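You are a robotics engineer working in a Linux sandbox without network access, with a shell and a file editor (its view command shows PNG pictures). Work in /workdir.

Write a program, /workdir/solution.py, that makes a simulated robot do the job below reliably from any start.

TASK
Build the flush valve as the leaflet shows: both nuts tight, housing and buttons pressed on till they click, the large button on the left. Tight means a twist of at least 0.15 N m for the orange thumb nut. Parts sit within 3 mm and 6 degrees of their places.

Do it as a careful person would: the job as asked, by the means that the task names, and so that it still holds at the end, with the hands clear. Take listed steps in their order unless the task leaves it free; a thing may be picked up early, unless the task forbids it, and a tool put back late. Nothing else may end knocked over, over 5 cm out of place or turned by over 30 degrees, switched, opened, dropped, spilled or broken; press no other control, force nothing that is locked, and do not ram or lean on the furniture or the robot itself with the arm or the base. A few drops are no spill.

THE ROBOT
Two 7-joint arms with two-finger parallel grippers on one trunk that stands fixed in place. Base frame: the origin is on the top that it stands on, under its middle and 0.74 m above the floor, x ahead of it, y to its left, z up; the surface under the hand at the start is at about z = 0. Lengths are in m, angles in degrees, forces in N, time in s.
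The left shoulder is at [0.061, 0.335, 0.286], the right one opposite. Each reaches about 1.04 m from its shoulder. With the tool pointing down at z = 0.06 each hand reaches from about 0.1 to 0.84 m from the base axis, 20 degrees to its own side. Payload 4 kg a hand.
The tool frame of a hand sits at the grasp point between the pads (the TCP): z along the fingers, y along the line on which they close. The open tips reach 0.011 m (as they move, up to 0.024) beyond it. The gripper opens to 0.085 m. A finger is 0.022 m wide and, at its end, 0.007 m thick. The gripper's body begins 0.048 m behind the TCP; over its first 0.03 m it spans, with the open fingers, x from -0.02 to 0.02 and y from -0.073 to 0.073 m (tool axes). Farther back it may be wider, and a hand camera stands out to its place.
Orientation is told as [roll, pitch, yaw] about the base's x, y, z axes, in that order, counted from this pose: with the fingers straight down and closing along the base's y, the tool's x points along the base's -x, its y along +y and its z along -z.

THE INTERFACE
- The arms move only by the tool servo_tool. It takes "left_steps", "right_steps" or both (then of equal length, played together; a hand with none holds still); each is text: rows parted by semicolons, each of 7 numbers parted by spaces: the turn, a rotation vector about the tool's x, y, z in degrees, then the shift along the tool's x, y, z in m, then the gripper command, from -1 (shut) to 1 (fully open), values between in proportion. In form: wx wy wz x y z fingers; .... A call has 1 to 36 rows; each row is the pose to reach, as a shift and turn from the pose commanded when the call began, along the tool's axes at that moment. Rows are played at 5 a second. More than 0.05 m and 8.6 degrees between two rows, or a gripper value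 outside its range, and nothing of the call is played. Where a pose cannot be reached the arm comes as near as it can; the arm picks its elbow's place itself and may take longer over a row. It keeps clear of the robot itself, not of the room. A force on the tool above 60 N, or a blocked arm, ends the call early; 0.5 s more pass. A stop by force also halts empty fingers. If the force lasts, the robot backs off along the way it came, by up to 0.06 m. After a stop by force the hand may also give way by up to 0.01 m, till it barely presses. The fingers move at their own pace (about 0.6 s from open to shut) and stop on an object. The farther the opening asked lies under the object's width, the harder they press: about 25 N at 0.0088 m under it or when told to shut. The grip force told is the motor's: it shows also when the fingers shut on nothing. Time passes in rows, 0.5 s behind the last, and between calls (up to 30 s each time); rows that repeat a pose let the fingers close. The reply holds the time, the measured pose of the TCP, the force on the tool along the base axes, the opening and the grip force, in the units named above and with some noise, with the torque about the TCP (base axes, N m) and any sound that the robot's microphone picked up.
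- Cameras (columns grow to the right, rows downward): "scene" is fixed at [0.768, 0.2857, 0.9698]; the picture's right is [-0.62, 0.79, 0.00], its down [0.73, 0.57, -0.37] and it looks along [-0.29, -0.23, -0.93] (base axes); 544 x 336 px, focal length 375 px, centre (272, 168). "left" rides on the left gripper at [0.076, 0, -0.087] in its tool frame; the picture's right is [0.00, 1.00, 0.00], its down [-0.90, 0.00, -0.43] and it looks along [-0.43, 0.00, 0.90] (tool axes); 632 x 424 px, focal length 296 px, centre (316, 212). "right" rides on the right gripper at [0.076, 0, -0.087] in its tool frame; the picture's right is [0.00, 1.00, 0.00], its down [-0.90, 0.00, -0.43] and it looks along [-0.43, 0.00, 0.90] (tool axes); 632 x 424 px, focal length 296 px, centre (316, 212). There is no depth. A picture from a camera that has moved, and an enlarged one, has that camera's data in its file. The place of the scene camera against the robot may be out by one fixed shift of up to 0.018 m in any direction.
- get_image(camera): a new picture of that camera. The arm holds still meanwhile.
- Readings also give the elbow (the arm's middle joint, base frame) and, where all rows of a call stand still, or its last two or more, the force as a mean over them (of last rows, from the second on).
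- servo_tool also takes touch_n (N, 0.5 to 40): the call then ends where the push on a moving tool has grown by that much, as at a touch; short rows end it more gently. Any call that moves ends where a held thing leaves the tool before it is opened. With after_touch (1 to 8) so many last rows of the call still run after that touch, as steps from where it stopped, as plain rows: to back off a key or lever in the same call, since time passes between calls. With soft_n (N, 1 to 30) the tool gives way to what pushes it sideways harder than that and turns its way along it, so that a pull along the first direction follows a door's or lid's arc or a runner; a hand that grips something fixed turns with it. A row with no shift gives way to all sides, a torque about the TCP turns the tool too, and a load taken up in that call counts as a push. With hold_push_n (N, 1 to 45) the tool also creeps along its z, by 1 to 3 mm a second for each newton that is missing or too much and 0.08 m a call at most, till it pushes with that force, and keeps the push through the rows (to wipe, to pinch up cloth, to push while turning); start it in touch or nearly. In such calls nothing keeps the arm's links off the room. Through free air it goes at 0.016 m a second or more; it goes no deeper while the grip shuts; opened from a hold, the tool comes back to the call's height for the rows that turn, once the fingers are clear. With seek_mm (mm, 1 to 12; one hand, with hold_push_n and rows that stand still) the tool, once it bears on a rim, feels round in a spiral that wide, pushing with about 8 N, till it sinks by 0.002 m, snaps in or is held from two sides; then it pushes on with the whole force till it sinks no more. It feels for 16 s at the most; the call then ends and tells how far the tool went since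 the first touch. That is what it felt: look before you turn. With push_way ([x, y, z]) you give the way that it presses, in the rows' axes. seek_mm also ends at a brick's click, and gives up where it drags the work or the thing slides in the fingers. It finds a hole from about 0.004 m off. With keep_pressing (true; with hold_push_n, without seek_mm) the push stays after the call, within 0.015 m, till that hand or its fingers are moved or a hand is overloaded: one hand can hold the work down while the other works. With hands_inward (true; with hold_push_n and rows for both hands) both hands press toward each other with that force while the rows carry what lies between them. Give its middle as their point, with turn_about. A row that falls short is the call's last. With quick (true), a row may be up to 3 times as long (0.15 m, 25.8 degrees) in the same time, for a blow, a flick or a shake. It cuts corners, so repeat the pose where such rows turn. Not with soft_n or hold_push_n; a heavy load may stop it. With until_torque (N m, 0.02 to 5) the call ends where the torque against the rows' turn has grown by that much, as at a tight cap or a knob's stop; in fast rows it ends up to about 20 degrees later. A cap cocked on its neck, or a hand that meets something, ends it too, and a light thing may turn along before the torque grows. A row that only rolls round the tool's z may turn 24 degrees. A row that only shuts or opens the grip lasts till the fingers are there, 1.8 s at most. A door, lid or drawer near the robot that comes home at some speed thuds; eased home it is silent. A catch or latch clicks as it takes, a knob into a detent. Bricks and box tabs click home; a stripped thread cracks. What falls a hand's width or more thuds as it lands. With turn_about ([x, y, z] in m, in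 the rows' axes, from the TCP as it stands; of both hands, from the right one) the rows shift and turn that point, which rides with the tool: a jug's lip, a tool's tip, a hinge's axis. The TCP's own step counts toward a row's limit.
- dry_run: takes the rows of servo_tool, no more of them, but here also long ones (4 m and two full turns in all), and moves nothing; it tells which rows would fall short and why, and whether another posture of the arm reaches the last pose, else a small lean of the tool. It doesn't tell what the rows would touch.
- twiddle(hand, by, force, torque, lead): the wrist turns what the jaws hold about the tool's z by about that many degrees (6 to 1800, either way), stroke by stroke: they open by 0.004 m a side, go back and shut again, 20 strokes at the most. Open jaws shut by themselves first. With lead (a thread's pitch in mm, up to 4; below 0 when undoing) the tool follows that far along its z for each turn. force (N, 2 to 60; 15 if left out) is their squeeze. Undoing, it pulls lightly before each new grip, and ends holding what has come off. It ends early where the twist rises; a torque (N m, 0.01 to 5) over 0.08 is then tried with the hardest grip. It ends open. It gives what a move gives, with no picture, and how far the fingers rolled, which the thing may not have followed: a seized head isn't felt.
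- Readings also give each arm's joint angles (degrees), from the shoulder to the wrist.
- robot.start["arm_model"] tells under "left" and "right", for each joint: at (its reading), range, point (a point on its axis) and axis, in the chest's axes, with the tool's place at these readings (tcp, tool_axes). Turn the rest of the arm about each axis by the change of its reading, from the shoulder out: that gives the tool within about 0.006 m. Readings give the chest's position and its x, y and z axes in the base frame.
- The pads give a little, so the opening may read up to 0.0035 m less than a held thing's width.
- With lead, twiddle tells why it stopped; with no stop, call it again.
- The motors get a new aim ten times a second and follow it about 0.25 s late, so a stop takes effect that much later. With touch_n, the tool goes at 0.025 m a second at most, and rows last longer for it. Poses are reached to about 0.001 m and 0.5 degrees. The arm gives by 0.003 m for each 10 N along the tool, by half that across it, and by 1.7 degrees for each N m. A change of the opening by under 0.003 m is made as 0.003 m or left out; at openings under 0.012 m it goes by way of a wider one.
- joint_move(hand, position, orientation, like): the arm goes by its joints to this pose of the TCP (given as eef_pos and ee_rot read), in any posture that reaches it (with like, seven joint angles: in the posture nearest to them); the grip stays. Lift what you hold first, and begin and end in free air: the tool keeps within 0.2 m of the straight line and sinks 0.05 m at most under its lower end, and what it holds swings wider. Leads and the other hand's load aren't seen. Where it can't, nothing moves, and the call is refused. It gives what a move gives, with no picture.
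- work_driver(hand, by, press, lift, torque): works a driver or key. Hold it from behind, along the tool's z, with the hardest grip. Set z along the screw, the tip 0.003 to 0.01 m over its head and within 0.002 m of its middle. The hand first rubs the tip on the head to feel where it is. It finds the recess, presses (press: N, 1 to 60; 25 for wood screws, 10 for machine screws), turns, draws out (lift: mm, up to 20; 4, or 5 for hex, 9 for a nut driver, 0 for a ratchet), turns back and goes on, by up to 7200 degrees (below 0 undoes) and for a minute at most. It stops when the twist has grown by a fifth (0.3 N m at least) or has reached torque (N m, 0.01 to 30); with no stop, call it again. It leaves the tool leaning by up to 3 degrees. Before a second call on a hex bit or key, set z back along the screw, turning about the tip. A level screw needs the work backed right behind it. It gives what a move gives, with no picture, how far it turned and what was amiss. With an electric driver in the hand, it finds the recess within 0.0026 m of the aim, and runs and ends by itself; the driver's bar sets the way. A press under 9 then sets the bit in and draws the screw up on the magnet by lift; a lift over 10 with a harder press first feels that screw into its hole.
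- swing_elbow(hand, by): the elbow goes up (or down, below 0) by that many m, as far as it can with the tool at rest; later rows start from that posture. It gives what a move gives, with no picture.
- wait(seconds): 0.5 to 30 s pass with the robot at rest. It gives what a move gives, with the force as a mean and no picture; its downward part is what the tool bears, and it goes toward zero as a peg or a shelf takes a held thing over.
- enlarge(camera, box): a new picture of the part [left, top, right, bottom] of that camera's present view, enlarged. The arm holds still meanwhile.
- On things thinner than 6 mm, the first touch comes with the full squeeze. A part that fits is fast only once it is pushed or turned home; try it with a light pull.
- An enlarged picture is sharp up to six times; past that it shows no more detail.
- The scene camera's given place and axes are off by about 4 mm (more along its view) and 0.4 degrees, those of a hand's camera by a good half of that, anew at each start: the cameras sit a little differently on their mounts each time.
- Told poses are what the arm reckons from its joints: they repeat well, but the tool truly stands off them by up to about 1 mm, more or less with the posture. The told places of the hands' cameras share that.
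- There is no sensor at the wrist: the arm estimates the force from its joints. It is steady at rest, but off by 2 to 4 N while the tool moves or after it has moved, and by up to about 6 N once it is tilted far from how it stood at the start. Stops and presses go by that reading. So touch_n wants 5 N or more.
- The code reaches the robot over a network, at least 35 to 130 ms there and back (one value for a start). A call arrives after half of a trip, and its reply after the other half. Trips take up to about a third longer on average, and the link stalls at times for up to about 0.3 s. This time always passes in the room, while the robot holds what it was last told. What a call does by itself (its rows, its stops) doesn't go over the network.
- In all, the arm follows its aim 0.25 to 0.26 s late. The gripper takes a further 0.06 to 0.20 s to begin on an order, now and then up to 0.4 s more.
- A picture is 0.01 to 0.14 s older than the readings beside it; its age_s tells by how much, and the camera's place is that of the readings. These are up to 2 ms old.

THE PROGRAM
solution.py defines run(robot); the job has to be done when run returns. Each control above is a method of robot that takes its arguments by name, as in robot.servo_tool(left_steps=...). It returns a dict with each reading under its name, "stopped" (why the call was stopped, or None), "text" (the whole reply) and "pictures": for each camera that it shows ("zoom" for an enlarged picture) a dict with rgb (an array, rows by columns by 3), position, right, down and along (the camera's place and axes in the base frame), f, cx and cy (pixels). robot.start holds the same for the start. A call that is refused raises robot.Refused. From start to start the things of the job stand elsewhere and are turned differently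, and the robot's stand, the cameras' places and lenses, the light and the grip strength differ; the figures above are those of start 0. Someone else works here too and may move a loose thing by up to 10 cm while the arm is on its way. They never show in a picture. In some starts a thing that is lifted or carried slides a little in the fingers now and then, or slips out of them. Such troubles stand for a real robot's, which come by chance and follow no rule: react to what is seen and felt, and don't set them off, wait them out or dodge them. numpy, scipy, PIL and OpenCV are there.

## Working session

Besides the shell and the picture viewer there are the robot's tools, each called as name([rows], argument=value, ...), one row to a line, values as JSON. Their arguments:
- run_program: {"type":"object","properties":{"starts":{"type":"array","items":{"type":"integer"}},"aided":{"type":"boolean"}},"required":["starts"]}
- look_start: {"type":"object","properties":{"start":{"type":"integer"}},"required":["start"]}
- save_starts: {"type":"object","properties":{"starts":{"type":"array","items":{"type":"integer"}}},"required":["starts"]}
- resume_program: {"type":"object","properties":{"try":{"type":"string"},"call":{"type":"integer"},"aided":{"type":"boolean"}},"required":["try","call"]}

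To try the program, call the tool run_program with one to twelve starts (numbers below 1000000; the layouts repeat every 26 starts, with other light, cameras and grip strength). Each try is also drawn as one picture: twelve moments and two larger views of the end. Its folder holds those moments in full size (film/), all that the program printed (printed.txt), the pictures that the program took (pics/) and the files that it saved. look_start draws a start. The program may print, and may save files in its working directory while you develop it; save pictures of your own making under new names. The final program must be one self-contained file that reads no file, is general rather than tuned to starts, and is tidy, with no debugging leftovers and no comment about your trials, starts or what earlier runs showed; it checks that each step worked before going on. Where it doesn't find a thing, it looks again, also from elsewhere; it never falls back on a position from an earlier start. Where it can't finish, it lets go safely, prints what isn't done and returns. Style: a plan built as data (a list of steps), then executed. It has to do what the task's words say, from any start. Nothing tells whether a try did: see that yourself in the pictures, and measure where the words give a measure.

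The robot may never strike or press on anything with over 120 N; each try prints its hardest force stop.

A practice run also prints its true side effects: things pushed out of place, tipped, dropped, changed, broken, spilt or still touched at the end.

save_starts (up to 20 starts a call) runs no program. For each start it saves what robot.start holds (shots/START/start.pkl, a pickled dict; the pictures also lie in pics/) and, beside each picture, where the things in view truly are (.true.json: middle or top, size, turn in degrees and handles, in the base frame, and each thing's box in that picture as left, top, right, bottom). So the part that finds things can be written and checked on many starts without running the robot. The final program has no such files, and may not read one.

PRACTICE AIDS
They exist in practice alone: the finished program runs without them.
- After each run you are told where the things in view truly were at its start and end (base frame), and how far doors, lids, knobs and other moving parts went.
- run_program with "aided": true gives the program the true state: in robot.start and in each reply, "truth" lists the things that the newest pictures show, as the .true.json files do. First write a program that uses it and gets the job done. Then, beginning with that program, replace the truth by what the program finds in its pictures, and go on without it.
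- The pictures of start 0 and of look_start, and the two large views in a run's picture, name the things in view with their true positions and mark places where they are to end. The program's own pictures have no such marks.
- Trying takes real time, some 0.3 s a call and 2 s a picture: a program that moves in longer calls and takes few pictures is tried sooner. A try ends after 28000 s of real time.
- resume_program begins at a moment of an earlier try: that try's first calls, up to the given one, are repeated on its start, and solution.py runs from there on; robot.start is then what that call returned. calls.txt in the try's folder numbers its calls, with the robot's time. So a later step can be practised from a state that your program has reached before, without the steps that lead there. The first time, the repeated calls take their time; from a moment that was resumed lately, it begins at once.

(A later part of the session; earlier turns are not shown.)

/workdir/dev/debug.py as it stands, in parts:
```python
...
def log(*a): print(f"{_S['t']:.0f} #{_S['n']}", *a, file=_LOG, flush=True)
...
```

run_program(starts=[76,77,78,79,80,81,82,83,84,85], aided=true)

```text
start 76: the program ran to its end; ended at 1541 s after 818 calls; force stops 0; side effects: none; picture: runs/029_start76/film.png
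truly, at the start (base frame, m): red valve seal middle [0.545, -0.18, 0.022], turned 90.0 degrees; grey overflow tube middle [0.375, -0.18, 0.085], turned 90.0 degrees; large blue float middle [0.46, -0.18, 0.025], turned 90.0 degrees; small green float middle [0.55, 0.105, 0.022], turned 90.0 degrees; yellow guide bridge middle [0.505, -0.297, 0.022], turned 180.0 degrees; black top bridge middle [0.505, 0.24, 0.03], turned 180.0 degrees; white spacer sleeve middle [0.375, -0.26, 0.04], turned 90.0 degrees; white spacer sleeve middle [0.375, -0.325, 0.04], turned 90.0 degrees; orange thumb nut middle [0.475, 0.1, 0.018], turned 90.0 degrees; orange thumb nut middle [0.475, 0.162, 0.018], turned 90.0 degrees; white button housing middle [0.38, 0.115, 0.024], turned 90.0 degrees; large chrome button middle [0.375, 0.193, 0.021], turned 90.0 degrees; small chrome button middle [0.375, 0.251, 0.021], turned 90.0 degrees; valve seat middle [0.46, -0.035, 0.099], turned 90.0 degrees; flush valve kit board middle [0.46, -0.035, 0.012], turned 90.0 degrees; valve leaflet middle [0.191, -0.057, 0.133], turned 92.0 degrees
truly, at the end (base frame, m): red valve seal middle [0.461, -0.036, 0.054], turned 120.0 degrees; grey overflow tube middle [0.461, -0.035, 0.114], turned 135.0 degrees; large blue float middle [0.461, -0.035, 0.076], turned 115.0 degrees; small green float middle [0.46, -0.037, 0.118], turned 136.0 degrees; yellow guide bridge middle [0.46, -0.034, 0.102], turned -90.0 degrees; black top bridge middle [0.46, -0.036, 0.178], turned 90.0 degrees; white spacer sleeve middle [0.46, -0.091, 0.136], turned 39.0 degrees; white spacer sleeve middle [0.46, 0.022, 0.136], turned -128.0 degrees; orange thumb nut middle [0.46, 0.021, 0.182], turned -130.0 degrees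; orange thumb nut middle [0.46, -0.091, 0.182], turned -85.0 degrees; white button housing middle [0.46, -0.036, 0.188], turned 90.0 degrees; large chrome button middle [0.46, -0.048, 0.206], turned 90.0 degrees; small chrome button middle [0.429, 0.027, 0.035], turned 147.0 degrees; orange towel middle [0.258, 0.419, 0.023], its own corners [[0.282, 0.464, 0.003], [0.149, 0.535, 0.011], [0.145, 0.469, 0.025], [0.395, 0.408, 0.003]], 26% lying open; teal work t-shirt middle [0.239, -0.494, 0.046], its own corners (two of the hem, then the upper outer ends) [[0.196, -0.592, 0.002], [0.214, -0.56, 0.001], [0.279, -0.59, 0.031], [0.264, -0.59, 0.004]], the middle of its top edge [0.261, -0.435, 0.079], 12% lying open; bathroom cleaner spray middle [0.387, -0.772, 0.25], turned -8.0 degrees
Trying again: dropped for practice.
Trying again: dropped for practice.
Trying again: the spacer sleeve has to be stood up first.
Trying again: the spacer sleeve has to be stood up first.
Trying again: dropped for practice.
Trying again: the small button is not where it was.
Trying again: dropped for practice.
Trying again: the fingers met something at the small button.
Trying again: the fingers met something at the small button.
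Trying again: the fingers met something at the small button.
Trying again: the fingers met something at the small button.
Trying again: the fingers met something at the small button.
Trying again: the fingers met something at the small button.
Trying again: the small button is not where it was.
Trying again: the small button is not where it was.
Stopped: the small button could not be fitted. Not fitted: small button.

start 77: the program ran to its end; ended at 1417 s after 809 calls; force stops 0; side effects: none; picture: runs/029_start77/film.png
truly, at the start (base frame, m): red valve seal middle [0.545, -0.18, 0.022], turned 90.0 degrees; grey overflow tube middle [0.375, -0.18, 0.085], turned 90.0 degrees; large blue float middle [0.46, -0.18, 0.025], turned 90.0 degrees; small green float middle [0.55, 0.105, 0.022], turned 90.0 degrees; yellow guide bridge middle [0.505, -0.297, 0.022], turned 180.0 degrees; black top bridge middle [0.505, 0.24, 0.03], turned -180.0 degrees; white spacer sleeve middle [0.375, -0.26, 0.04], turned 90.0 degrees; white spacer sleeve middle [0.375, -0.325, 0.04], turned 90.0 degrees; orange thumb nut middle [0.475, 0.1, 0.018], turned 90.0 degrees; orange thumb nut middle [0.475, 0.162, 0.018], turned 90.0 degrees; white button housing middle [0.38, 0.115, 0.024], turned 90.0 degrees; large chrome button middle [0.375, 0.193, 0.021], turned 90.0 degrees; small chrome button middle [0.375, 0.251, 0.021], turned 90.0 degrees; valve seat middle [0.46, -0.035, 0.099], turned 90.0 degrees; valve leaflet middle [0.188, 0.048, 0.133], turned 94.0 degrees; flush valve kit board middle [0.46, -0.035, 0.012], turned 90.0 degrees
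truly, at the end (base frame, m): red valve seal middle [0.46, -0.035, 0.054], turned 60.0 degrees; grey overflow tube middle [0.46, -0.035, 0.114], turned 135.0 degrees; large blue float middle [0.46, -0.036, 0.076], turned 90.0 degrees; small green float middle [0.461, -0.035, 0.118], turned 38.0 degrees; yellow guide bridge middle [0.46, -0.035, 0.102], turned -90.0 degrees; black top bridge middle [0.46, -0.035, 0.178], turned -90.0 degrees; white spacer sleeve middle [0.46, -0.091, 0.136], turned 93.0 degrees; white spacer sleeve middle [0.459, 0.022, 0.136], turned 37.0 degrees; orange thumb nut middle [0.548, 0.263, 0.021], turned 19.0 degrees; orange thumb nut middle [0.46, 0.021, 0.182], turned -104.0 degrees; white button housing middle [0.38, 0.115, 0.024], turned 90.0 degrees; large chrome button middle [0.375, 0.193, 0.021], turned 90.0 degrees; small chrome button middle [0.375, 0.251, 0.021], turned 90.0 degrees; orange towel middle [0.258, 0.42, 0.023], its own corners [[0.282, 0.464, 0.003], [0.149, 0.535, 0.011], [0.145, 0.469, 0.025], [0.395, 0.408, 0.003]], 26% lying open; teal work t-shirt middle [0.239, -0.494, 0.046], its own corners (two of the hem, then the upper outer ends) [[0.196, -0.592, 0.002], [0.215, -0.56, 0.001], [0.279, -0.59, 0.031], [0.264, -0.59, 0.004]], the middle of its top edge [0.261, -0.435, 0.079], 12% lying open; bathroom cleaner spray middle [0.387, -0.772, 0.25], turned -8.0 degrees
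Trying again: the part slipped out of the fingers.
Trying again: the guide bridge is not where it was.
Trying again: dropped for practice.
Trying again: dropped for practice.
Trying again: dropped for practice.
Trying again: the thumb nut has to be stood up first.
Trying again: the thumb nut has to be stood up first.
Trying again: the thumb nut has to be stood up first.
Trying again: the part slipped out of the fingers.
Trying again: the thumb nut has to be stood up first.
Trying again: the thumb nut has to be stood up first.
Trying again: the thumb nut has to be stood up first.
Trying again: the part slipped out of the fingers.
Trying again: the thumb nut is not where it was.
Trying again: the thumb nut is not where it was.
Trying again: the left arm did not get where it was sent: it fell short.
Trying again: the thumb nut is not where it was.
Stopped: the thumb nut was not found. Not fitted: thumb nut, button housing, large button, small button.

start 78: the program ran to its end; ended at 1972 s after 1005 calls; force stops 0; side effects: none; picture: runs/029_start78/film.png
truly, at the start (base frame, m): red valve seal middle [0.545, -0.08, 0.022], turned 90.0 degrees; grey overflow tube middle [0.375, -0.08, 0.085], turned 90.0 degrees; large blue float middle [0.46, -0.08, 0.025], turned 90.0 degrees; small green float middle [0.55, 0.205, 0.022], turned 90.0 degrees; yellow guide bridge middle [0.505, -0.197, 0.022], turned 180.0 degrees; black top bridge middle [0.505, 0.34, 0.03], turned 180.0 degrees; white spacer sleeve middle [0.375, -0.16, 0.04], turned 90.0 degrees; white spacer sleeve middle [0.375, -0.225, 0.04], turned 90.0 degrees; orange thumb nut middle [0.475, 0.2, 0.018], turned 90.0 degrees; orange thumb nut middle [0.475, 0.262, 0.018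], turned 90.0 degrees; white button housing middle [0.38, 0.215, 0.024], turned 90.0 degrees; large chrome button middle [0.375, 0.293, 0.021], turned 90.0 degrees; small chrome button middle [0.375, 0.351, 0.021], turned 90.0 degrees; valve seat middle [0.46, 0.065, 0.099], turned 90.0 degrees; flush valve kit board middle [0.46, 0.065, 0.012], turned 90.0 degrees; valve leaflet middle [0.163, 0.008, 0.133], turned 92.0 degrees
truly, at the end (base frame, m): red valve seal middle [0.461, 0.064, 0.054], turned 119.0 degrees; grey overflow tube middle [0.46, 0.065, 0.114], turned 135.0 degrees; large blue float middle [0.461, 0.065, 0.076], turned 90.0 degrees; small green float middle [0.46, 0.065, 0.118], turned 142.0 degrees; yellow guide bridge middle [0.461, 0.065, 0.102], turned -90.0 degrees; black top bridge middle [0.461, 0.065, 0.178], turned 90.0 degrees; white spacer sleeve middle [0.461, 0.009, 0.136], turned 150.0 degrees; white spacer sleeve middle [0.46, 0.122, 0.136], turned 31.0 degrees; orange thumb nut middle [0.46, 0.121, 0.182], turned 169.0 degrees; orange thumb nut middle [0.46, 0.009, 0.182], turned -86.0 degrees; white button housing middle [0.461, 0.065, 0.188], turned 91.0 degrees; large chrome button middle [0.461, 0.052, 0.206], turned 90.0 degrees; small chrome button middle [0.27, 0.043, 0.009], turned -177.0 degrees; bathroom cleaner spray middle [0.387, -0.672, 0.25], turned -8.0 degrees; sanitiser spray middle [0.258, -0.681, 0.25], turned -5.0 degrees; teal work t-shirt middle [0.239, -0.394, 0.046], its own corners (two of the hem, then the upper outer ends) [[0.196, -0.492, 0.002], [0.214, -0.46, 0.001], [0.279, -0.49, 0.031], [0.264, -0.49, 0.004]], the middle of its top edge [0.261, -0.335, 0.079], 12% lying open
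Trying again: dropped for practice.
Trying again: the thumb nut has to be stood up first.
Trying again: the thumb nut has to be stood up first.
Trying again: dropped for practice.
Trying again: the button housing has to be stood up first.
Trying again: dropped for practice.
Trying again: the small button is not where it was.
Trying again: the small button is not where it was.
Trying again: the small button is not where it was.
Stopped: the small button was not found. Not fitted: small button.

start 79: the program ran to its end; ended at 1544 s after 778 calls; force stops 0; side effects: none; picture: runs/029_start79/film.png
truly, at the start (base frame, m): red valve seal middle [0.545, -0.18, 0.022], turned 90.0 degrees; grey overflow tube middle [0.375, -0.18, 0.085], turned 90.0 degrees; large blue float middle [0.46, -0.18, 0.025], turned 90.0 degrees; small green float middle [0.55, 0.105, 0.022], turned 90.0 degrees; yellow guide bridge middle [0.505, -0.297, 0.022], turned 180.0 degrees; black top bridge middle [0.505, 0.24, 0.03], turned 180.0 degrees; white spacer sleeve middle [0.375, -0.26, 0.04], turned 90.0 degrees; white spacer sleeve middle [0.375, -0.325, 0.04], turned 90.0 degrees; orange thumb nut middle [0.475, 0.1, 0.018], turned 90.0 degrees; orange thumb nut middle [0.475, 0.162, 0.018], turned 90.0 degrees; white button housing middle [0.38, 0.115, 0.024], turned 90.0 degrees; large chrome button middle [0.375, 0.193, 0.021], turned 90.0 degrees; small chrome button middle [0.375, 0.251, 0.021], turned 90.0 degrees; valve seat middle [0.46, -0.035, 0.099], turned 90.0 degrees; orange towel middle [0.258, 0.419, 0.023], its own corners [[0.282, 0.464, 0.003], [0.149, 0.535, 0.011], [0.145, 0.469, 0.025], [0.395, 0.408, 0.003]], 26% lying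 open; flush valve kit board middle [0.46, -0.035, 0.012], turned 90.0 degrees
truly, at the end (base frame, m): red valve seal middle [0.46, -0.035, 0.054], turned 60.0 degrees; grey overflow tube middle [0.46, -0.035, 0.114], turned 90.0 degrees; large blue float middle [0.461, -0.035, 0.076], turned 90.0 degrees; small green float middle [0.459, -0.035, 0.118], turned 142.0 degrees; yellow guide bridge middle [0.46, -0.035, 0.102], turned 90.0 degrees; black top bridge middle [0.461, -0.036, 0.178], turned 90.0 degrees; white spacer sleeve middle [0.46, -0.091, 0.136], turned 30.0 degrees; white spacer sleeve middle [0.46, 0.021, 0.136], turned 143.0 degrees; orange thumb nut middle [0.46, 0.021, 0.182], turned -131.0 degrees; orange thumb nut middle [0.46, -0.091, 0.182], turned -87.0 degrees; white button housing middle [0.461, -0.036, 0.188], turned 90.0 degrees; large chrome button middle [0.461, -0.048, 0.206], turned 90.0 degrees; small chrome button middle [0.392, -0.04, 0.018], turned 135.0 degrees; orange towel middle [0.258, 0.419, 0.023], its own corners [[0.282, 0.464, 0.003], [0.149, 0.535, 0.011], [0.145, 0.469, 0.025], [0.395, 0.408, 0.003]], 26% lying open; teal work t-shirt middle [0.239, -0.494, 0.046], its own corners (two of the hem, then the upper outer ends) [[0.196, -0.592, 0.002], [0.214, -0.56, 0.001], [0.279, -0.59, 0.031], [0.264, -0.59, 0.004]], the middle of its top edge [0.261, -0.435, 0.079], 12% lying open; bathroom cleaner spray middle [0.387, -0.772, 0.25], turned -8.0 degrees
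Trying again: dropped for practice.
Trying again: dropped for practice.
Trying again: the small button is not where it was.
Trying again: the small button is not where it was.
Trying again: dropped for practice.
Trying again: the small button is not where it was.
Stopped: the small button was not found. Not fitted: small button.

start 80: the program ran to its end; ended at 656 s after 455 calls; force stops 0; side effects: none; picture: runs/029_start80/film.png
truly, at the start (base frame, m): red valve seal middle [0.545, -0.18, 0.022], turned 90.0 degrees; grey overflow tube middle [0.375, -0.18, 0.085], turned 90.0 degrees; large blue float middle [0.46, -0.18, 0.025], turned 90.0 degrees; small green float middle [0.55, 0.105, 0.022], turned 90.0 degrees; yellow guide bridge middle [0.505, -0.297, 0.022], turned 180.0 degrees; black top bridge middle [0.505, 0.24, 0.03], turned 180.0 degrees; white spacer sleeve middle [0.375, -0.26, 0.04], turned 90.0 degrees; white spacer sleeve middle [0.375, -0.325, 0.04], turned 90.0 degrees; orange thumb nut middle [0.475, 0.1, 0.018], turned 90.0 degrees; orange thumb nut middle [0.475, 0.162, 0.018], turned 90.0 degrees; white button housing middle [0.38, 0.115, 0.024], turned 90.0 degrees; large chrome button middle [0.375, 0.193, 0.021], turned 90.0 degrees; small chrome button middle [0.375, 0.251, 0.021], turned 90.0 degrees; valve seat middle [0.46, -0.035, 0.099], turned 90.0 degrees; flush valve kit board middle [0.46, -0.035, 0.012], turned 90.0 degrees; valve leaflet middle [0.194, -0.033, 0.133], turned 88.0 degrees
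truly, at the end (base frame, m): red valve seal middle [0.461, -0.036, 0.054], turned 120.0 degrees; grey overflow tube middle [0.46, -0.035, 0.114], turned 135.0 degrees; large blue float middle [0.46, -0.035, 0.076], turned 92.0 degrees; small green float middle [0.46, -0.035, 0.118], turned 45.0 degrees; yellow guide bridge middle [0.461, -0.035, 0.102], turned -90.0 degrees; black top bridge middle [0.458, -0.034, 0.184], turned -90.0 degrees; white spacer sleeve middle [0.461, -0.091, 0.136], turned 37.0 degrees; white spacer sleeve middle [0.461, 0.021, 0.136], turned 150.0 degrees; orange thumb nut middle [0.443, 0.074, 0.018], turned 73.0 degrees; orange thumb nut middle [0.475, 0.162, 0.018], turned 90.0 degrees; white button housing middle [0.38, 0.115, 0.024], turned 90.0 degrees; large chrome button middle [0.375, 0.193, 0.021], turned 90.0 degrees; small chrome button middle [0.375, 0.251, 0.021], turned 90.0 degrees; orange towel middle [0.258, 0.419, 0.023], its own corners [[0.282, 0.464, 0.003], [0.149, 0.535, 0.011], [0.145, 0.469, 0.025], [0.395, 0.408, 0.003]], 26% lying open; teal work t-shirt middle [0.239, -0.494, 0.046], its own corners (two of the hem, then the upper outer ends) [[0.196, -0.592, 0.002], [0.214, -0.56, 0.001], [0.279, -0.59, 0.031], [0.264, -0.59, 0.004]], the middle of its top edge [0.261, -0.435, 0.079], 12% lying open; bathroom cleaner spray middle [0.387, -0.772, 0.25], turned -8.0 degrees
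Trying again: dropped for practice.
Trying again: the left arm did not get where it was sent: it fell short.
Trying again: the left arm did not get where it was sent: it fell short.
Trying again: the left arm did not get where it was sent: it fell short.
Trying again: the left arm did not get where it was sent: it fell short.
Trying again: the left arm did not get where it was sent: it fell short.
Trying again: the left arm did not get where it was sent: it fell short.
Trying again: the left arm did not get where it was sent: it fell short.
Trying again: the left arm did not get where it was sent: it fell short.
Trying again: the left arm did not get where it was sent: it fell short.
Stopped: the thumb nut could not be fitted. Not fitted: thumb nut, thumb nut, button housing, large button, small button.

start 81: the program ran to its end; ended at 1454 s after 718 calls; force stops 0; side effects: none; picture: runs/029_start81/film.png
truly, at the start (base frame, m): red valve seal middle [0.545, -0.18, 0.022], turned 90.0 degrees; grey overflow tube middle [0.375, -0.18, 0.085], turned 90.0 degrees; large blue float middle [0.46, -0.18, 0.025], turned 90.0 degrees; small green float middle [0.55, 0.105, 0.022], turned 90.0 degrees; yellow guide bridge middle [0.505, -0.297, 0.022], turned 180.0 degrees; black top bridge middle [0.505, 0.24, 0.03], turned -180.0 degrees; white spacer sleeve middle [0.375, -0.26, 0.04], turned 90.0 degrees; white spacer sleeve middle [0.375, -0.325, 0.04], turned 90.0 degrees; orange thumb nut middle [0.475, 0.1, 0.018], turned 90.0 degrees; orange thumb nut middle [0.475, 0.162, 0.018], turned 90.0 degrees; white button housing middle [0.38, 0.115, 0.024], turned 90.0 degrees; large chrome button middle [0.375, 0.193, 0.021],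 turned 90.0 degrees; small chrome button middle [0.375, 0.251, 0.021], turned 90.0 degrees; valve seat middle [0.46, -0.035, 0.099], turned 90.0 degrees; flush valve kit board middle [0.46, -0.035, 0.012], turned 90.0 degrees; valve leaflet middle [0.179, -0.043, 0.133], turned 95.0 degrees
truly, at the end (base frame, m): red valve seal middle [0.46, -0.035, 0.054], turned 29.0 degrees; grey overflow tube middle [0.46, -0.035, 0.114], turned 45.0 degrees; large blue float middle [0.461, -0.035, 0.076], turned 92.0 degrees; small green float middle [0.46, -0.035, 0.118], turned 143.0 degrees; yellow guide bridge middle [0.461, -0.035, 0.102], turned 90.0 degrees; black top bridge middle [0.46, -0.034, 0.178], turned 91.0 degrees; white spacer sleeve middle [0.461, -0.091, 0.136], turned 143.0 degrees; white spacer sleeve middle [0.46, 0.022, 0.136], turned 61.0 degrees; orange thumb nut middle [0.46, 0.021, 0.182], turned -129.0 degrees; orange thumb nut middle [0.46, -0.091, 0.182], turned -85.0 degrees; white button housing middle [0.46, -0.034, 0.188], turned 91.0 degrees; large chrome button middle [0.46, -0.046, 0.206], turned 89.0 degrees; small chrome button middle [0.37, 0.237, 0.019], turned 0.0 degrees; orange towel middle [0.258, 0.42, 0.023], its own corners [[0.282, 0.464, 0.003], [0.149, 0.535, 0.011], [0.145, 0.469, 0.025], [0.395, 0.408, 0.003]], 26% lying open; teal work t-shirt middle [0.239, -0.494, 0.046], its own corners (two of the hem, then the upper outer ends) [[0.196, -0.592, 0.002], [0.215, -0.56, 0.001], [0.279, -0.59, 0.031], [0.264, -0.59, 0.004]], the middle of its top edge [0.261, -0.435, 0.079], 12% lying open; bathroom cleaner spray middle [0.387, -0.772, 0.25], turned -8.0 degrees
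Trying again: the part slipped out of the fingers.
Trying again: the spacer sleeve has to be stood up first.
Trying again: the spacer sleeve has to be stood up first.
Trying again: dropped for practice.
Trying again: the small button is not where it was.
Trying again: the small button has to be stood up first.
Trying again: the small button is not where it was.
Trying again: the fingers met something at the small button.
Trying again: the fingers met something at the small button.
Trying again: the fingers met something at the small button.
Trying again: the fingers met something at the small button.
Trying again: the fingers met something at the small button.
Trying again: the fingers met something at the small button.
Trying again: the fingers met something at the small button.
Stopped: the small button could not be fitted. Not fitted: small button.

start 82: the program ran to its end; ended at 1003 s after 464 calls; force stops 0; side effects: none; picture: runs/029_start82/film.png
truly, at the start (base frame, m): red valve seal middle [0.545, -0.08, 0.022], turned 90.0 degrees; grey overflow tube middle [0.375, -0.08, 0.085], turned 90.0 degrees; large blue float middle [0.46, -0.08, 0.025], turned 90.0 degrees; small green float middle [0.55, 0.205, 0.022], turned 90.0 degrees; yellow guide bridge middle [0.505, -0.197, 0.022], turned 180.0 degrees; black top bridge middle [0.505, 0.34, 0.03], turned 180.0 degrees; white spacer sleeve middle [0.375, -0.16, 0.04], turned 90.0 degrees; white spacer sleeve middle [0.375, -0.225, 0.04], turned 90.0 degrees; orange thumb nut middle [0.475, 0.2, 0.018], turned 90.0 degrees; orange thumb nut middle [0.475, 0.262, 0.018], turned 90.0 degrees; white button housing middle [0.38, 0.215, 0.024], turned 90.0 degrees; large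 chrome button middle [0.375, 0.293, 0.021], turned 90.0 degrees; small chrome button middle [0.375, 0.351, 0.021], turned 90.0 degrees; valve seat middle [0.46, 0.065, 0.099], turned 90.0 degrees; valve leaflet middle [0.167, -0.023, 0.133], turned 92.0 degrees; flush valve kit board middle [0.46, 0.065, 0.012], turned 90.0 degrees
truly, at the end (base frame, m): red valve seal middle [0.459, 0.065, 0.054], turned 29.0 degrees; grey overflow tube middle [0.46, 0.065, 0.114], turned 135.0 degrees; large blue float middle [0.46, 0.065, 0.076], turned 90.0 degrees; small green float middle [0.461, 0.066, 0.118], turned 142.0 degrees; yellow guide bridge middle [0.46, 0.065, 0.102], turned -90.0 degrees; black top bridge middle [0.46, 0.065, 0.178], turned 90.0 degrees; white spacer sleeve middle [0.46, 0.009, 0.136], turned 37.0 degrees; white spacer sleeve middle [0.46, 0.121, 0.136], turned 150.0 degrees; orange thumb nut middle [0.46, 0.121, 0.182], turned -131.0 degrees; orange thumb nut middle [0.46, 0.009, 0.182], turned -86.0 degrees; white button housing middle [0.46, 0.065, 0.188], turned 90.0 degrees; large chrome button middle [0.46, 0.053, 0.206], turned 90.0 degrees; small chrome button middle [0.46, 0.082, 0.206], turned 172.0 degrees; bathroom cleaner spray middle [0.387, -0.672, 0.25], turned -8.0 degrees; sanitiser spray middle [0.258, -0.681, 0.25], turned -5.0 degrees; teal work t-shirt middle [0.239, -0.394, 0.046], its own corners (two of the hem, then the upper outer ends) [[0.196, -0.492, 0.002], [0.214, -0.46, 0.001], [0.279, -0.49, 0.031], [0.264, -0.49, 0.004]], the middle of its top edge [0.261, -0.335, 0.079], 12% lying open
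Trying again: dropped for practice.
Trying again: dropped for practice.
The valve is built.

start 83: the program ran to its end; ended at 1484 s after 822 calls; force stops 0; side effects: none; picture: runs/029_start83/film.png
truly, at the start (base frame, m): red valve seal middle [0.545, -0.18, 0.022], turned 90.0 degrees; grey overflow tube middle [0.375, -0.18, 0.085], turned 90.0 degrees; large blue float middle [0.46, -0.18, 0.025], turned 90.0 degrees; small green float middle [0.55, 0.105, 0.022], turned 90.0 degrees; yellow guide bridge middle [0.505, -0.297, 0.022], turned 180.0 degrees; black top bridge middle [0.505, 0.24, 0.03], turned 180.0 degrees; white spacer sleeve middle [0.375, -0.26, 0.04], turned 90.0 degrees; white spacer sleeve middle [0.375, -0.325, 0.04], turned 90.0 degrees; orange thumb nut middle [0.475, 0.1, 0.018], turned 90.0 degrees; orange thumb nut middle [0.475, 0.162, 0.018], turned 90.0 degrees; white button housing middle [0.38, 0.115, 0.024], turned 90.0 degrees; large chrome button middle [0.375, 0.193, 0.021], turned 90.0 degrees; small chrome button middle [0.375, 0.251, 0.021], turned 90.0 degrees; valve seat middle [0.46, -0.035, 0.099], turned 90.0 degrees; flush valve kit board middle [0.46, -0.035, 0.012], turned 90.0 degrees; valve leaflet middle [0.178, 0.056, 0.133], turned 94.0 degrees
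truly, at the end (base frame, m): red valve seal middle [0.461, -0.035, 0.054], turned 46.0 degrees; grey overflow tube middle [0.461, -0.036, 0.114], turned 135.0 degrees; large blue float middle [0.46, -0.036, 0.076], turned 90.0 degrees; small green float middle [0.461, -0.036, 0.118], turned 143.0 degrees; yellow guide bridge middle [0.461, -0.035, 0.102], turned -90.0 degrees; black top bridge middle [0.461, -0.035, 0.178], turned -90.0 degrees; white spacer sleeve middle [0.461, -0.091, 0.136], turned 172.0 degrees; white spacer sleeve middle [0.46, 0.021, 0.136], turned 38.0 degrees; orange thumb nut middle [0.46, 0.021, 0.182], turned -40.0 degrees; orange thumb nut middle [0.46, -0.091, 0.182], turned -75.0 degrees; white button housing middle [0.461, -0.035, 0.188], turned 90.0 degrees; large chrome button middle [0.461, -0.047, 0.206], turned 89.0 degrees; small chrome button middle [0.424, 0.187, 0.019], turned -180.0 degrees; orange towel middle [0.258, 0.419, 0.023], its own corners [[0.282, 0.464, 0.003], [0.149, 0.535, 0.011], [0.145, 0.469, 0.025], [0.395, 0.408, 0.003]], 26% lying open; teal work t-shirt middle [0.239, -0.494, 0.046], its own corners (two of the hem, then the upper outer ends) [[0.196, -0.592, 0.002], [0.214, -0.56, 0.001], [0.279, -0.59, 0.031], [0.264, -0.59, 0.004]], the middle of its top edge [0.261, -0.435, 0.079], 12% lying open; bathroom cleaner spray middle [0.387, -0.772, 0.25], turned -8.0 degrees
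Trying again: dropped for practice.
Trying again: the seal does not sit at its place.
Trying again: dropped for practice.
Trying again: dropped for practice.
Trying again: dropped for practice.
Trying again: the thumb nut has to be stood up first.
Trying again: the thumb nut has to be stood up first.
Trying again: the thumb nut has to be stood up first.
Trying again: dropped for practice.
Trying again: the part slipped out of the fingers.
Trying again: the fingers met something at the small button.
Trying again: the small button is not where it was.
Trying again: the fingers met something at the small button.
Trying again: the fingers met something at the small button.
Trying again: the fingers met something at the small button.
Trying again: the fingers met something at the small button.
Trying again: the fingers met something at the small button.
Trying again: the fingers met something at the small button.
Trying again: the fingers met something at the small button.
Stopped: the small button could not be fitted. Not fitted: small button.

start 84: the program ran to its end; ended at 1099 s after 511 calls; force stops 0; side effects: none; picture: runs/029_start84/film.png
truly, at the start (base frame, m): red valve seal middle [0.545, -0.18, 0.022], turned 90.0 degrees; grey overflow tube middle [0.375, -0.18, 0.085], turned 90.0 degrees; large blue float middle [0.46, -0.18, 0.025], turned 90.0 degrees; small green float middle [0.55, 0.105, 0.022], turned 90.0 degrees; yellow guide bridge middle [0.505, -0.297, 0.022], turned 180.0 degrees; black top bridge middle [0.505, 0.24, 0.03], turned 180.0 degrees; white spacer sleeve middle [0.375, -0.26, 0.04], turned 90.0 degrees; white spacer sleeve middle [0.375, -0.325, 0.04], turned 90.0 degrees; orange thumb nut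 middle [0.475, 0.1, 0.018], turned 90.0 degrees; orange thumb nut middle [0.475, 0.162, 0.018], turned 90.0 degrees; white button housing middle [0.38, 0.115, 0.024], turned 90.0 degrees; large chrome button middle [0.375, 0.193, 0.021], turned 90.0 degrees; small chrome button middle [0.375, 0.251, 0.021], turned 90.0 degrees; valve seat middle [0.46, -0.035, 0.099], turned 90.0 degrees; flush valve kit board middle [0.46, -0.035, 0.012], turned 90.0 degrees; valve leaflet middle [0.174, 0.035, 0.133], turned 90.0 degrees
truly, at the end (base frame, m): red valve seal middle [0.459, -0.035, 0.054], turned 60.0 degrees; large blue float middle [0.461, -0.035, 0.076], turned 91.0 degrees; small green float middle [0.461, -0.036, 0.118], turned 142.0 degrees; yellow guide bridge middle [0.46, -0.035, 0.102], turned 90.0 degrees; black top bridge middle [0.461, -0.034, 0.178], turned -90.0 degrees; white spacer sleeve middle [0.461, -0.091, 0.136], turned 142.0 degrees; white spacer sleeve middle [0.461, 0.021, 0.136], turned 150.0 degrees; orange thumb nut middle [0.46, 0.021, 0.182], turned -132.0 degrees; orange thumb nut middle [0.46, -0.091, 0.182], turned -79.0 degrees; white button housing middle [0.461, -0.034, 0.188], turned 90.0 degrees; large chrome button middle [0.461, -0.047, 0.206], turned 90.0 degrees; small chrome button middle [0.461, -0.018, 0.206], turned 173.0 degrees; orange towel middle [0.258, 0.419, 0.023], its own corners [[0.282, 0.464, 0.003], [0.149, 0.535, 0.011], [0.145, 0.469, 0.025], [0.395, 0.408, 0.003]], 26% lying open; teal work t-shirt middle [0.239, -0.494, 0.046], its own corners (two of the hem, then the upper outer ends) [[0.196, -0.592, 0.002], [0.214, -0.56, 0.001], [0.279, -0.59, 0.031], [0.264, -0.59, 0.004]], the middle of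 its top edge [0.261, -0.435, 0.079], 12% lying open; bathroom cleaner spray middle [0.387, -0.772, 0.25], turned -8.0 degrees; sanitiser spray middle [0.258, -0.781, 0.25], turned -5.0 degrees
Trying again: dropped for practice.
Trying again: the thumb nut is not where it was.
Trying again: dropped for practice.
Trying again: the small button is not where it was.
The valve is built.

start 85: the program ran to its end; ended at 738 s after 360 calls; force stops 0; side effects: none; picture: runs/029_start85/film.png
truly, at the start (base frame, m): red valve seal middle [0.545, -0.18, 0.022], turned 90.0 degrees; grey overflow tube middle [0.375, -0.18, 0.085], turned 90.0 degrees; large blue float middle [0.46, -0.18, 0.025], turned 90.0 degrees; small green float middle [0.55, 0.105, 0.022], turned 90.0 degrees; yellow guide bridge middle [0.505, -0.297, 0.022], turned 180.0 degrees; black top bridge middle [0.505, 0.24, 0.03], turned 180.0 degrees; white spacer sleeve middle [0.375, -0.26, 0.04], turned 90.0 degrees; white spacer sleeve middle [0.375, -0.325, 0.04], turned 90.0 degrees; orange thumb nut middle [0.475, 0.1, 0.018], turned 90.0 degrees; orange thumb nut middle [0.475, 0.162, 0.018], turned 90.0 degrees; white button housing middle [0.38, 0.115, 0.024], turned 90.0 degrees; large chrome button middle [0.375, 0.193, 0.021], turned 90.0 degrees; small chrome button middle [0.375, 0.251, 0.021], turned 90.0 degrees; valve seat middle [0.46, -0.035, 0.099], turned 90.0 degrees; flush valve kit board middle [0.46, -0.035, 0.012], turned 90.0 degrees; valve leaflet middle [0.183, 0.013, 0.133], turned 94.0 degrees
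truly, at the end (base frame, m): red valve seal middle [0.459, -0.036, 0.054], turned 30.0 degrees; grey overflow tube middle [0.46, -0.035, 0.114], turned 45.0 degrees; large blue float middle [0.461, -0.035, 0.076], turned 87.0 degrees; small green float middle [0.46, -0.035, 0.118], turned 145.0 degrees; yellow guide bridge middle [0.461, -0.036, 0.102], turned 90.0 degrees; black top bridge middle [0.389, 0.01, 0.031], turned 81.0 degrees; white spacer sleeve middle [0.46, -0.092, 0.136], turned 29.0 degrees; white spacer sleeve middle [0.461, 0.021, 0.136], turned 149.0 degrees; orange thumb nut middle [0.475, 0.1, 0.018], turned 90.0 degrees; orange thumb nut middle [0.475, 0.162, 0.018], turned 90.0 degrees; white button housing middle [0.38, 0.115, 0.024], turned 90.0 degrees; large chrome button middle [0.375, 0.193, 0.021], turned 90.0 degrees; small chrome button middle [0.375, 0.251, 0.021], turned 90.0 degrees; orange towel middle [0.258, 0.419, 0.023], its own corners [[0.282, 0.464, 0.003], [0.149, 0.535, 0.011], [0.145, 0.469, 0.025], [0.395, 0.408, 0.003]], 26% lying open; teal work t-shirt middle [0.239, -0.494, 0.046], its own corners (two of the hem, then the upper outer ends) [[0.196, -0.592, 0.002], [0.214, -0.56, 0.001], [0.279, -0.59, 0.031], [0.264, -0.59, 0.004]], the middle of its top edge [0.261, -0.435, 0.079], 12% lying open; bathroom cleaner spray middle [0.387, -0.772, 0.25], turned -8.0 degrees
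Trying again: dropped for practice.
Trying again: dropped for practice.
Trying again: dropped for practice.
Stopped: the top bridge was not found. Not fitted: top bridge, thumb nut, thumb nut, button housing, large button, small button.
```

```bash
cd /workdir; cat > dev/brief.sh <<'E'
# usage: brief.sh run 'start regex' lines
awk -v pat="$2" '$0 ~ pat {f=1} f' runs/$1/log.txt | grep -v "see .* False\|! fit\|! line_up\|lower \|  seat True" | sed 's/the force on the tool changed/touch/; s/truetilt/tt/; s/  */ /g' | cut -c1-140 | head -${3:-60}
E
sh dev/brief.sh 029_start81 "DROP small" 60; sh dev/brief.sh 029_start83 "DROP small|left the tool" 50
```

```text
1294 #661 servo_tool [434.2 13.1 271.9] F [-1. 0.2 1.3] the held thing left the tool; {'heard': 'thud'} 
1300 #667 see small button True 0.59 at [458.8 -17.2 183.8] tilt 10.9 err [ 36.7 -205.2 175.6] tt 90
1300 #667 examine small button at [458.8 -17.2 183.8] tilt 10.9 err [ 36.7 -205.2 175.6] tt 90
1300 #667 inspect small button [ 1.2 2.2 -11.2 9.6 -5.3 -0. ]
1300 #668 chose [464.6 -20.3 217.8] yaw 174 tilt 11 lean 0 crowd 24.6
1305 #670 see small button True 0.59 at [457.9 -16.3 183.8] tilt 10.9 err [ 35.6 -204.4 175.6] tt 90
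1307 #673 see small button True 0.61 at [458.1 -17. 183.8] tilt 10.9 err [ 35.8 -205.2 175.6] tt 90
1309 #675 servo_tool 10 [468. -23.9 243. ] F [-0.5 0.5 3.1] touch 
1310 #676 servo_tool 8 [468.4 -23.5 243.4] F [0. 0.4 3.4] touch 
1310 #676 ! take_hold Setback('the fingers met something at the small button')
1317 #683 examine small button NONE
1317 #683 inspect small button None
1324 #689 see small button True 0.60 at [459.4 -16.7 184.5] tilt 10.4 err [ 37. -204.9 176.4] tt 90
1324 #689 see small button True 0.57 at [457.9 -18.2 182.6] tilt 8.8 err [ 35.5 -205.1 174.5] tt 90
1324 #689 examine small button at [459.4 -16.7 184.5] tilt 10.4 err [ 37. -204.9 176.4] tt 90
1324 #690 chose [464.4 -20.5 218.5] yaw 91 tilt 10 lean 0 crowd 24.2
1327 #692 see small button True 0.51 at [457.2 -14.1 184.5] tilt 10.4 err [ 34.8 -202.3 176.4] tt 90
1329 #695 ! take_hold Setback('the small button is not where it was')
1337 #702 see small button True 0.57 at [458.6 -20.4 183.4] tilt 11.4 err [ 36.3 -206. 175.2] tt 90
1337 #702 examine small button at [458.6 -20.4 183.4] tilt 11.4 err [ 36.3 -206. 175.2] tt 90
1337 #702 inspect small button [ -2.1 2.4 -11.6 8.8 7.2 0.8]
1337 #703 chose [463.8 -16. 217.3] yaw 92 tilt 11 lean 0 crowd 25.4
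1343 #705 see small button True 0.53 at [457. -20.6 183.4] tilt 11.4 err [ 34.5 -206.1 175.2] tt 90
1345 #708 see small button True 0.57 at [458.6 -19.9 183.4] tilt 11.4 err [ 36.2 -205.5 175.2] tt 90
1348 #710 servo_tool 10 [465.5 -13.3 229.6] F [-1.5 1.9 2.7] touch 
1349 #711 servo_tool 8 [465.8 -13.4 229.6] F [-1.5 1.3 3.5] touch 
1349 #711 ! take_hold Setback('the fingers met something at the small button')
1356 #718 see small button True 0.57 at [460.1 -16.7 183.7] tilt 7.7 err [ 37.1 -204.8 175.6] tt 90
1356 #718 examine small button at [460.1 -16.7 183.7] tilt 7.7 err [ 37.1 -204.8 175.6] tt 90
1356 #718 inspect small button [ 1.7 0.9 -11.3 5.1 -5.8 0.5]
1356 #718 chose [463.2 -20.1 217.9] yaw 117 tilt 8 lean 0 crowd 24.9
1362 #720 see small button True 0.59 at [458.7 -16.1 183.7] tilt 7.7 err [ 35.8 -204.1 175.6] tt 90
1364 #723 see small button True 0.48 at [459.9 -17.3 183.7] tilt 7.7 err [ 37. -205.2 175.6] tt 90
1366 #725 servo_tool 10 [465.3 -21.4 239.5] F [-0.7 1.5 1.4] touch 
1368 #726 servo_tool 8 [465.3 -21.4 239.6] F [-0.3 0.3 2.6] touch 
1368 #726 ! take_hold Setback('the fingers met something at the small button')
1374 #733 examine small button NONE
1374 #733 inspect small button None
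1380 #739 see small button True 0.62 at [459.8 -17.2 184.1] tilt 8.1 err [ 37. -205.2 176. ] tt 90
1380 #739 see small button True 0.62 at [459. -17.5 184.1] tilt 9.5 err [ 36.7 -205.3 175.9] tt 90
1380 #739 examine small button at [459.8 -17.2 184.1] tilt 8.1 err [ 37. -205.2 176. ] tt 90
1380 #740 chose [463.7 -20.2 218.3] yaw 270 tilt 8 lean 0 crowd 24.1
1386 #742 see small button True 0.58 at [458.8 -16.8 184.1] tilt 8.1 err [ 36. -204.8 176. ] tt 90
1388 #745 see small button True 0.59 at [459.8 -16.9 184.1] tilt 8.1 err [ 37.1 -204.9 176. ] tt 90
1390 #747 servo_tool 10 [465.2 -20.5 228.6] F [-0.2 -1. 2.2] touch 
1392 #748 servo_tool 8 [465.7 -20.7 228.7] F [-1.1 -1.3 1.1] touch 
1392 #748 ! take_hold Setback('the fingers met something at the small button')
1400 #756 see small button True 0.58 at [458.8 -18.8 183.1] tilt 9.9 err [ 36.6 -205.5 175. ] tt 90
1400 #756 examine small button at [458.8 -18.8 183.1] tilt 9.9 err [ 36.6 -205.5 175. ] tt 90
1400 #756 inspect small button [ -0.4 2.2 -11.9 9.8 1.1 0.7]
```

```bash
cd /workdir; for s in 81 76 78 79; do echo "=== $s"; awk '/DONE large button/{f=1} f' runs/029_start$s/log.txt | grep "DROP\|left the tool\|HUNTED\|examine small button at\|chose\|! take\|LAID\|grip " | sed 's/truetilt/tt/; s/  */ /g; s/small button//' | cut -c1-130 | head -34; done
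```

```text
=== 81
1140 #495 chose [362.3 135.6 44.6] yaw 180 tilt 0 lean 0 crowd 0.0
1145 #497 ! take_hold Setback('the  is not where it was')
1161 #509 examine  at [374.8 250.6 30. ] tilt 179.6 err [-0.3 -0.4 -2. ] tt 0
1161 #509 HUNTED  at [374.8 250.6 30. ] tilt 179.6 err [-0.3 -0.4 -2. ] tt 0
1161 #510 chose [372. 235.5 34.7] yaw 260 tilt 48 lean 132 crowd 0.0
1177 #519 grip  yaw -98 [ -7.2 0.4 -15.1]
1200 #532 LAID at [371.4 178.2 265.1]
1285 #580 examine  at [443.1 -17.6 112.7] tilt 8.0 err [ 73.4 -253.1 104.6] tt 90
1285 #580 HUNTED  at [443.1 -17.6 112.7] tilt 8.0 err [ 73.4 -253.1 104.6] tt 90
1285 #580 chose [444. -12.8 146.9] yaw 117 tilt 8 lean 0 crowd 37.2
1292 #582 ! take_hold Setback('the  is not where it was')
1297 #588 examine  at [457.7 -20.6 183.8] tilt 12.4 err [ 89.3 -255.8 175.6] tt 90
1297 #589 chose [462.5 -15. 217.6] yaw 178 tilt 12 lean 0 crowd 25.6
1308 #597 ! take_hold Setback('the fingers met something at the ')
1322 #610 examine  at [457.6 -20.5 183.9] tilt 12.1 err [ 89.2 -255.9 175.6] tt 90
1322 #611 chose [462.7 -15.4 217.7] yaw 232 tilt 12 lean 0 crowd 25.6
1333 #619 ! take_hold Setback('the fingers met something at the ')
1342 #627 examine  at [458.4 -20.3 183.7] tilt 10.7 err [ 89.6 -255.6 175.5] tt 90
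1342 #628 chose [462.2 -15.1 217.7] yaw 91 tilt 11 lean 0 crowd 24.7
1353 #636 ! take_hold Setback('the fingers met something at the ')
1362 #644 examine  at [457.7 -19.4 183.3] tilt 9.6 err [ 89.3 -255.4 175.1] tt 90
1362 #645 chose [462.6 -16.4 217.3] yaw 271 tilt 10 lean 0 crowd 25.1
1375 #653 ! take_hold Setback('the fingers met something at the ')
1385 #661 examine  at [458. -20. 183.7] tilt 10.9 err [ 89.4 -255.4 175.5] tt 90
1385 #662 chose [462.3 -15.1 217.6] yaw 123 tilt 11 lean 0 crowd 25.6
1395 #670 ! take_hold Setback('the fingers met something at the ')
1410 #684 examine  at [456.6 -18. 182.9] tilt 11.0 err [ 88.7 -254.8 174.7] tt 90
1410 #685 chose [463.1 -17.2 216.8] yaw 202 tilt 11 lean 0 crowd 27.0
1421 #693 ! take_hold Setback('the fingers met something at the ')
1434 #706 examine  at [456.8 -18.6 183.2] tilt 10.7 err [ 88.8 -255.2 175. ] tt 90
1434 #707 chose [463.1 -17.4 217.1] yaw 62 tilt 11 lean 0 crowd 27.1
1448 #715 ! take_hold Setback('the fingers met something at the ')
=== 76
1105 #538 chose [363.2 91.9 44.6] yaw 187 tilt 0 lean 0 crowd 0.0
1110 #540 ! take_hold Setback('the  is not where it was')
1127 #552 examine  at [375.1 251. 10. ] tilt 0.6 err [ 0.2 0. -0. ] tt 0
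1127 #552 HUNTED  at [375.2 251. 10. ] tilt 0.0 err [0.2 0. 0. ] tt 0
1127 #552 chose [375.2 251. 44.6] yaw 180 tilt 0 lean 0 crowd 0.0
1137 #561 grip  yaw -180 [ -0. 0.2 -34.6]
1143 #565 DROP  [440.2 -16.2 271.9]
1149 #571 examine  at [458.5 -16.9 183.2] tilt 11.3 err [ 30.8 -45.6 159. ] tt 0
1149 #572 chose [462.5 -22.3 217.1] yaw 179 tilt 11 lean 0 crowd 24.2
1158 #580 ! take_hold Setback('the fingers met something at the ')
1164 #587 examine  at [457.4 -17.9 183.2] tilt 10.5 err [ 30.2 -45.7 159. ] tt 0
1164 #588 chose [463.1 -20.6 217.2] yaw 268 tilt 10 lean 0 crowd 25.6
1176 #596 ! take_hold Setback('the fingers met something at the ')
1184 #604 examine  at [457.8 -18.3 183.6] tilt 9.8 err [ 30.6 -45.9 159.4] tt 0
1184 #605 chose [463.3 -20.4 217.6] yaw 92 tilt 10 lean 0 crowd 25.0
1193 #613 ! take_hold Setback('the fingers met something at the ')
1201 #621 examine  at [459.2 -17.2 183.3] tilt 8.9 err [ 31.3 -45.6 159.2] tt 0
1201 #622 chose [462.5 -21.5 217.5] yaw 120 tilt 9 lean 0 crowd 25.5
1212 #630 ! take_hold Setback('the fingers met something at the ')
1226 #644 examine  at [459.1 -16.7 183.5] tilt 9.5 err [ 31.1 -45.2 159.3] tt 0
1226 #645 chose [462.2 -21.5 217.5] yaw 295 tilt 10 lean 0 crowd 25.3
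1238 #653 ! take_hold Setback('the fingers met something at the ')
1247 #661 examine  at [459. -16.8 183.3] tilt 9.5 err [ 31.1 -45.3 159.1] tt 0
1247 #662 chose [462.5 -21.3 217.3] yaw 226 tilt 10 lean 0 crowd 26.0
1258 #670 ! take_hold Setback('the fingers met something at the ')
1296 #695 examine  at [473.8 -56.4 174.5] tilt 7.4 err [ 46.1 -84. 150.4] tt 0
1296 #695 HUNTED  at [473.8 -56.4 174.5] tilt 7.4 err [ 46.1 -84. 150.4] tt 0
1296 #695 chose [477.8 -58.2 208.8] yaw 239 tilt 7 lean 0 crowd 21.4
1303 #697 ! take_hold Setback('the  is not where it was')
1523 #809 examine  at [429.8 26. 23. ] tilt 1.5 err [ 0.8 -0.8 -1. ] tt 0
1523 #809 HUNTED  at [429.8 26.2 23. ] tilt 0.0 err [ 0.8 -0.8 -1. ] tt 0
1523 #810 chose [422.9 38.2 50.6] yaw 300 tilt 42 lean 42 crowd 15.4
1531 #815 ! take_hold Setback('the  is not where it was')
=== 78
1235 #591 chose [374.4 350.7 44.6] yaw 180 tilt 0 lean 0 crowd 0.0
1249 #600 grip  yaw -180 [ 0.7 0.2 -35.5]
1255 #604 DROP  [435.8 67.3 271.7]
1298 #628 examine  at [460.7 5.3 103.5] tilt 107.1 err [201.2 -37.7 91.3] tt 90
1298 #628 HUNTED  at [460.7 5.3 103.5] tilt 107.1 err [201.2 -37.7 91.3] tt 90
1298 #629 chose [476.5 5.3 120.2] yaw 180 tilt 17 lean 90 crowd 33.8
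1302 #631 ! take_hold Setback('the  is not where it was')
1563 #769 examine  at [448.2 122.2 38.9] tilt 92.7 err [189.2 79.2 29.4] tt 90
1563 #769 HUNTED  at [448.2 122.2 38.9] tilt 92.7 err [189.2 79.2 29.4] tt 90
1563 #778 chose [445.4 124.2 59.1] yaw 180 tilt 40 lean 132 crowd 30.6
1569 #780 ! take_hold Setback('the  is not where it was')
1642 #817 examine  at [492.5 80.6 23.5] tilt 102.7 err [233.3 37.6 12.1] tt 90
1642 #817 HUNTED  at [492.5 80.6 23.5] tilt 102.7 err [233.3 37.6 12.1] tt 90
1642 #818 chose [507. 80.7 41.3] yaw 180 tilt 13 lean 90 crowd 26.5
1646 #820 ! take_hold Setback('the  is not where it was')
=== 79
971 #433 chose [361.9 91.1 44.6] yaw 188 tilt 0 lean 0 crowd 0.0
976 #435 ! take_hold Setback('the  is not where it was')
992 #447 examine  at [374.4 250. 10.1] tilt 0.2 err [-0.6 -0.9 0.1] tt 0
992 #447 HUNTED  at [374.4 250.1 10. ] tilt 0.0 err [-0.6 -0.9 0. ] tt 0
992 #447 chose [374.4 250.1 44.6] yaw 180 tilt 0 lean 0 crowd 0.0
999 #452 ! take_hold Setback('the  is not where it was')
1026 #472 examine  at [339.7 204. 10.2] tilt 0.5 err [-0.2 -1. 0.2] tt 0
1026 #472 HUNTED  at [339.8 204. 10. ] tilt 0.0 err [-0.2 -1. 0. ] tt 0
1026 #472 chose [339.8 204. 44.6] yaw 180 tilt 0 lean 0 crowd 0.0
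1037 #481 grip  yaw 180 [ 1. -0.1 -34.8]
1043 #485 DROP  [412.4 5. 272.5]
1249 #603 examine  at [449.5 -93.7 43.8] tilt 97.2 err [ 68.5 -53.5 24.4] tt 90
1249 #603 HUNTED  at [449.5 -93.7 43.8] tilt 97.2 err [ 68.5 -53.5 24.4] tt 90
1249 #609 chose [448. -95.7 62.9] yaw 180 tilt 35 lean 132 crowd 32.4
1252 #611 ! take_hold Setback('the  is not where it was')
```

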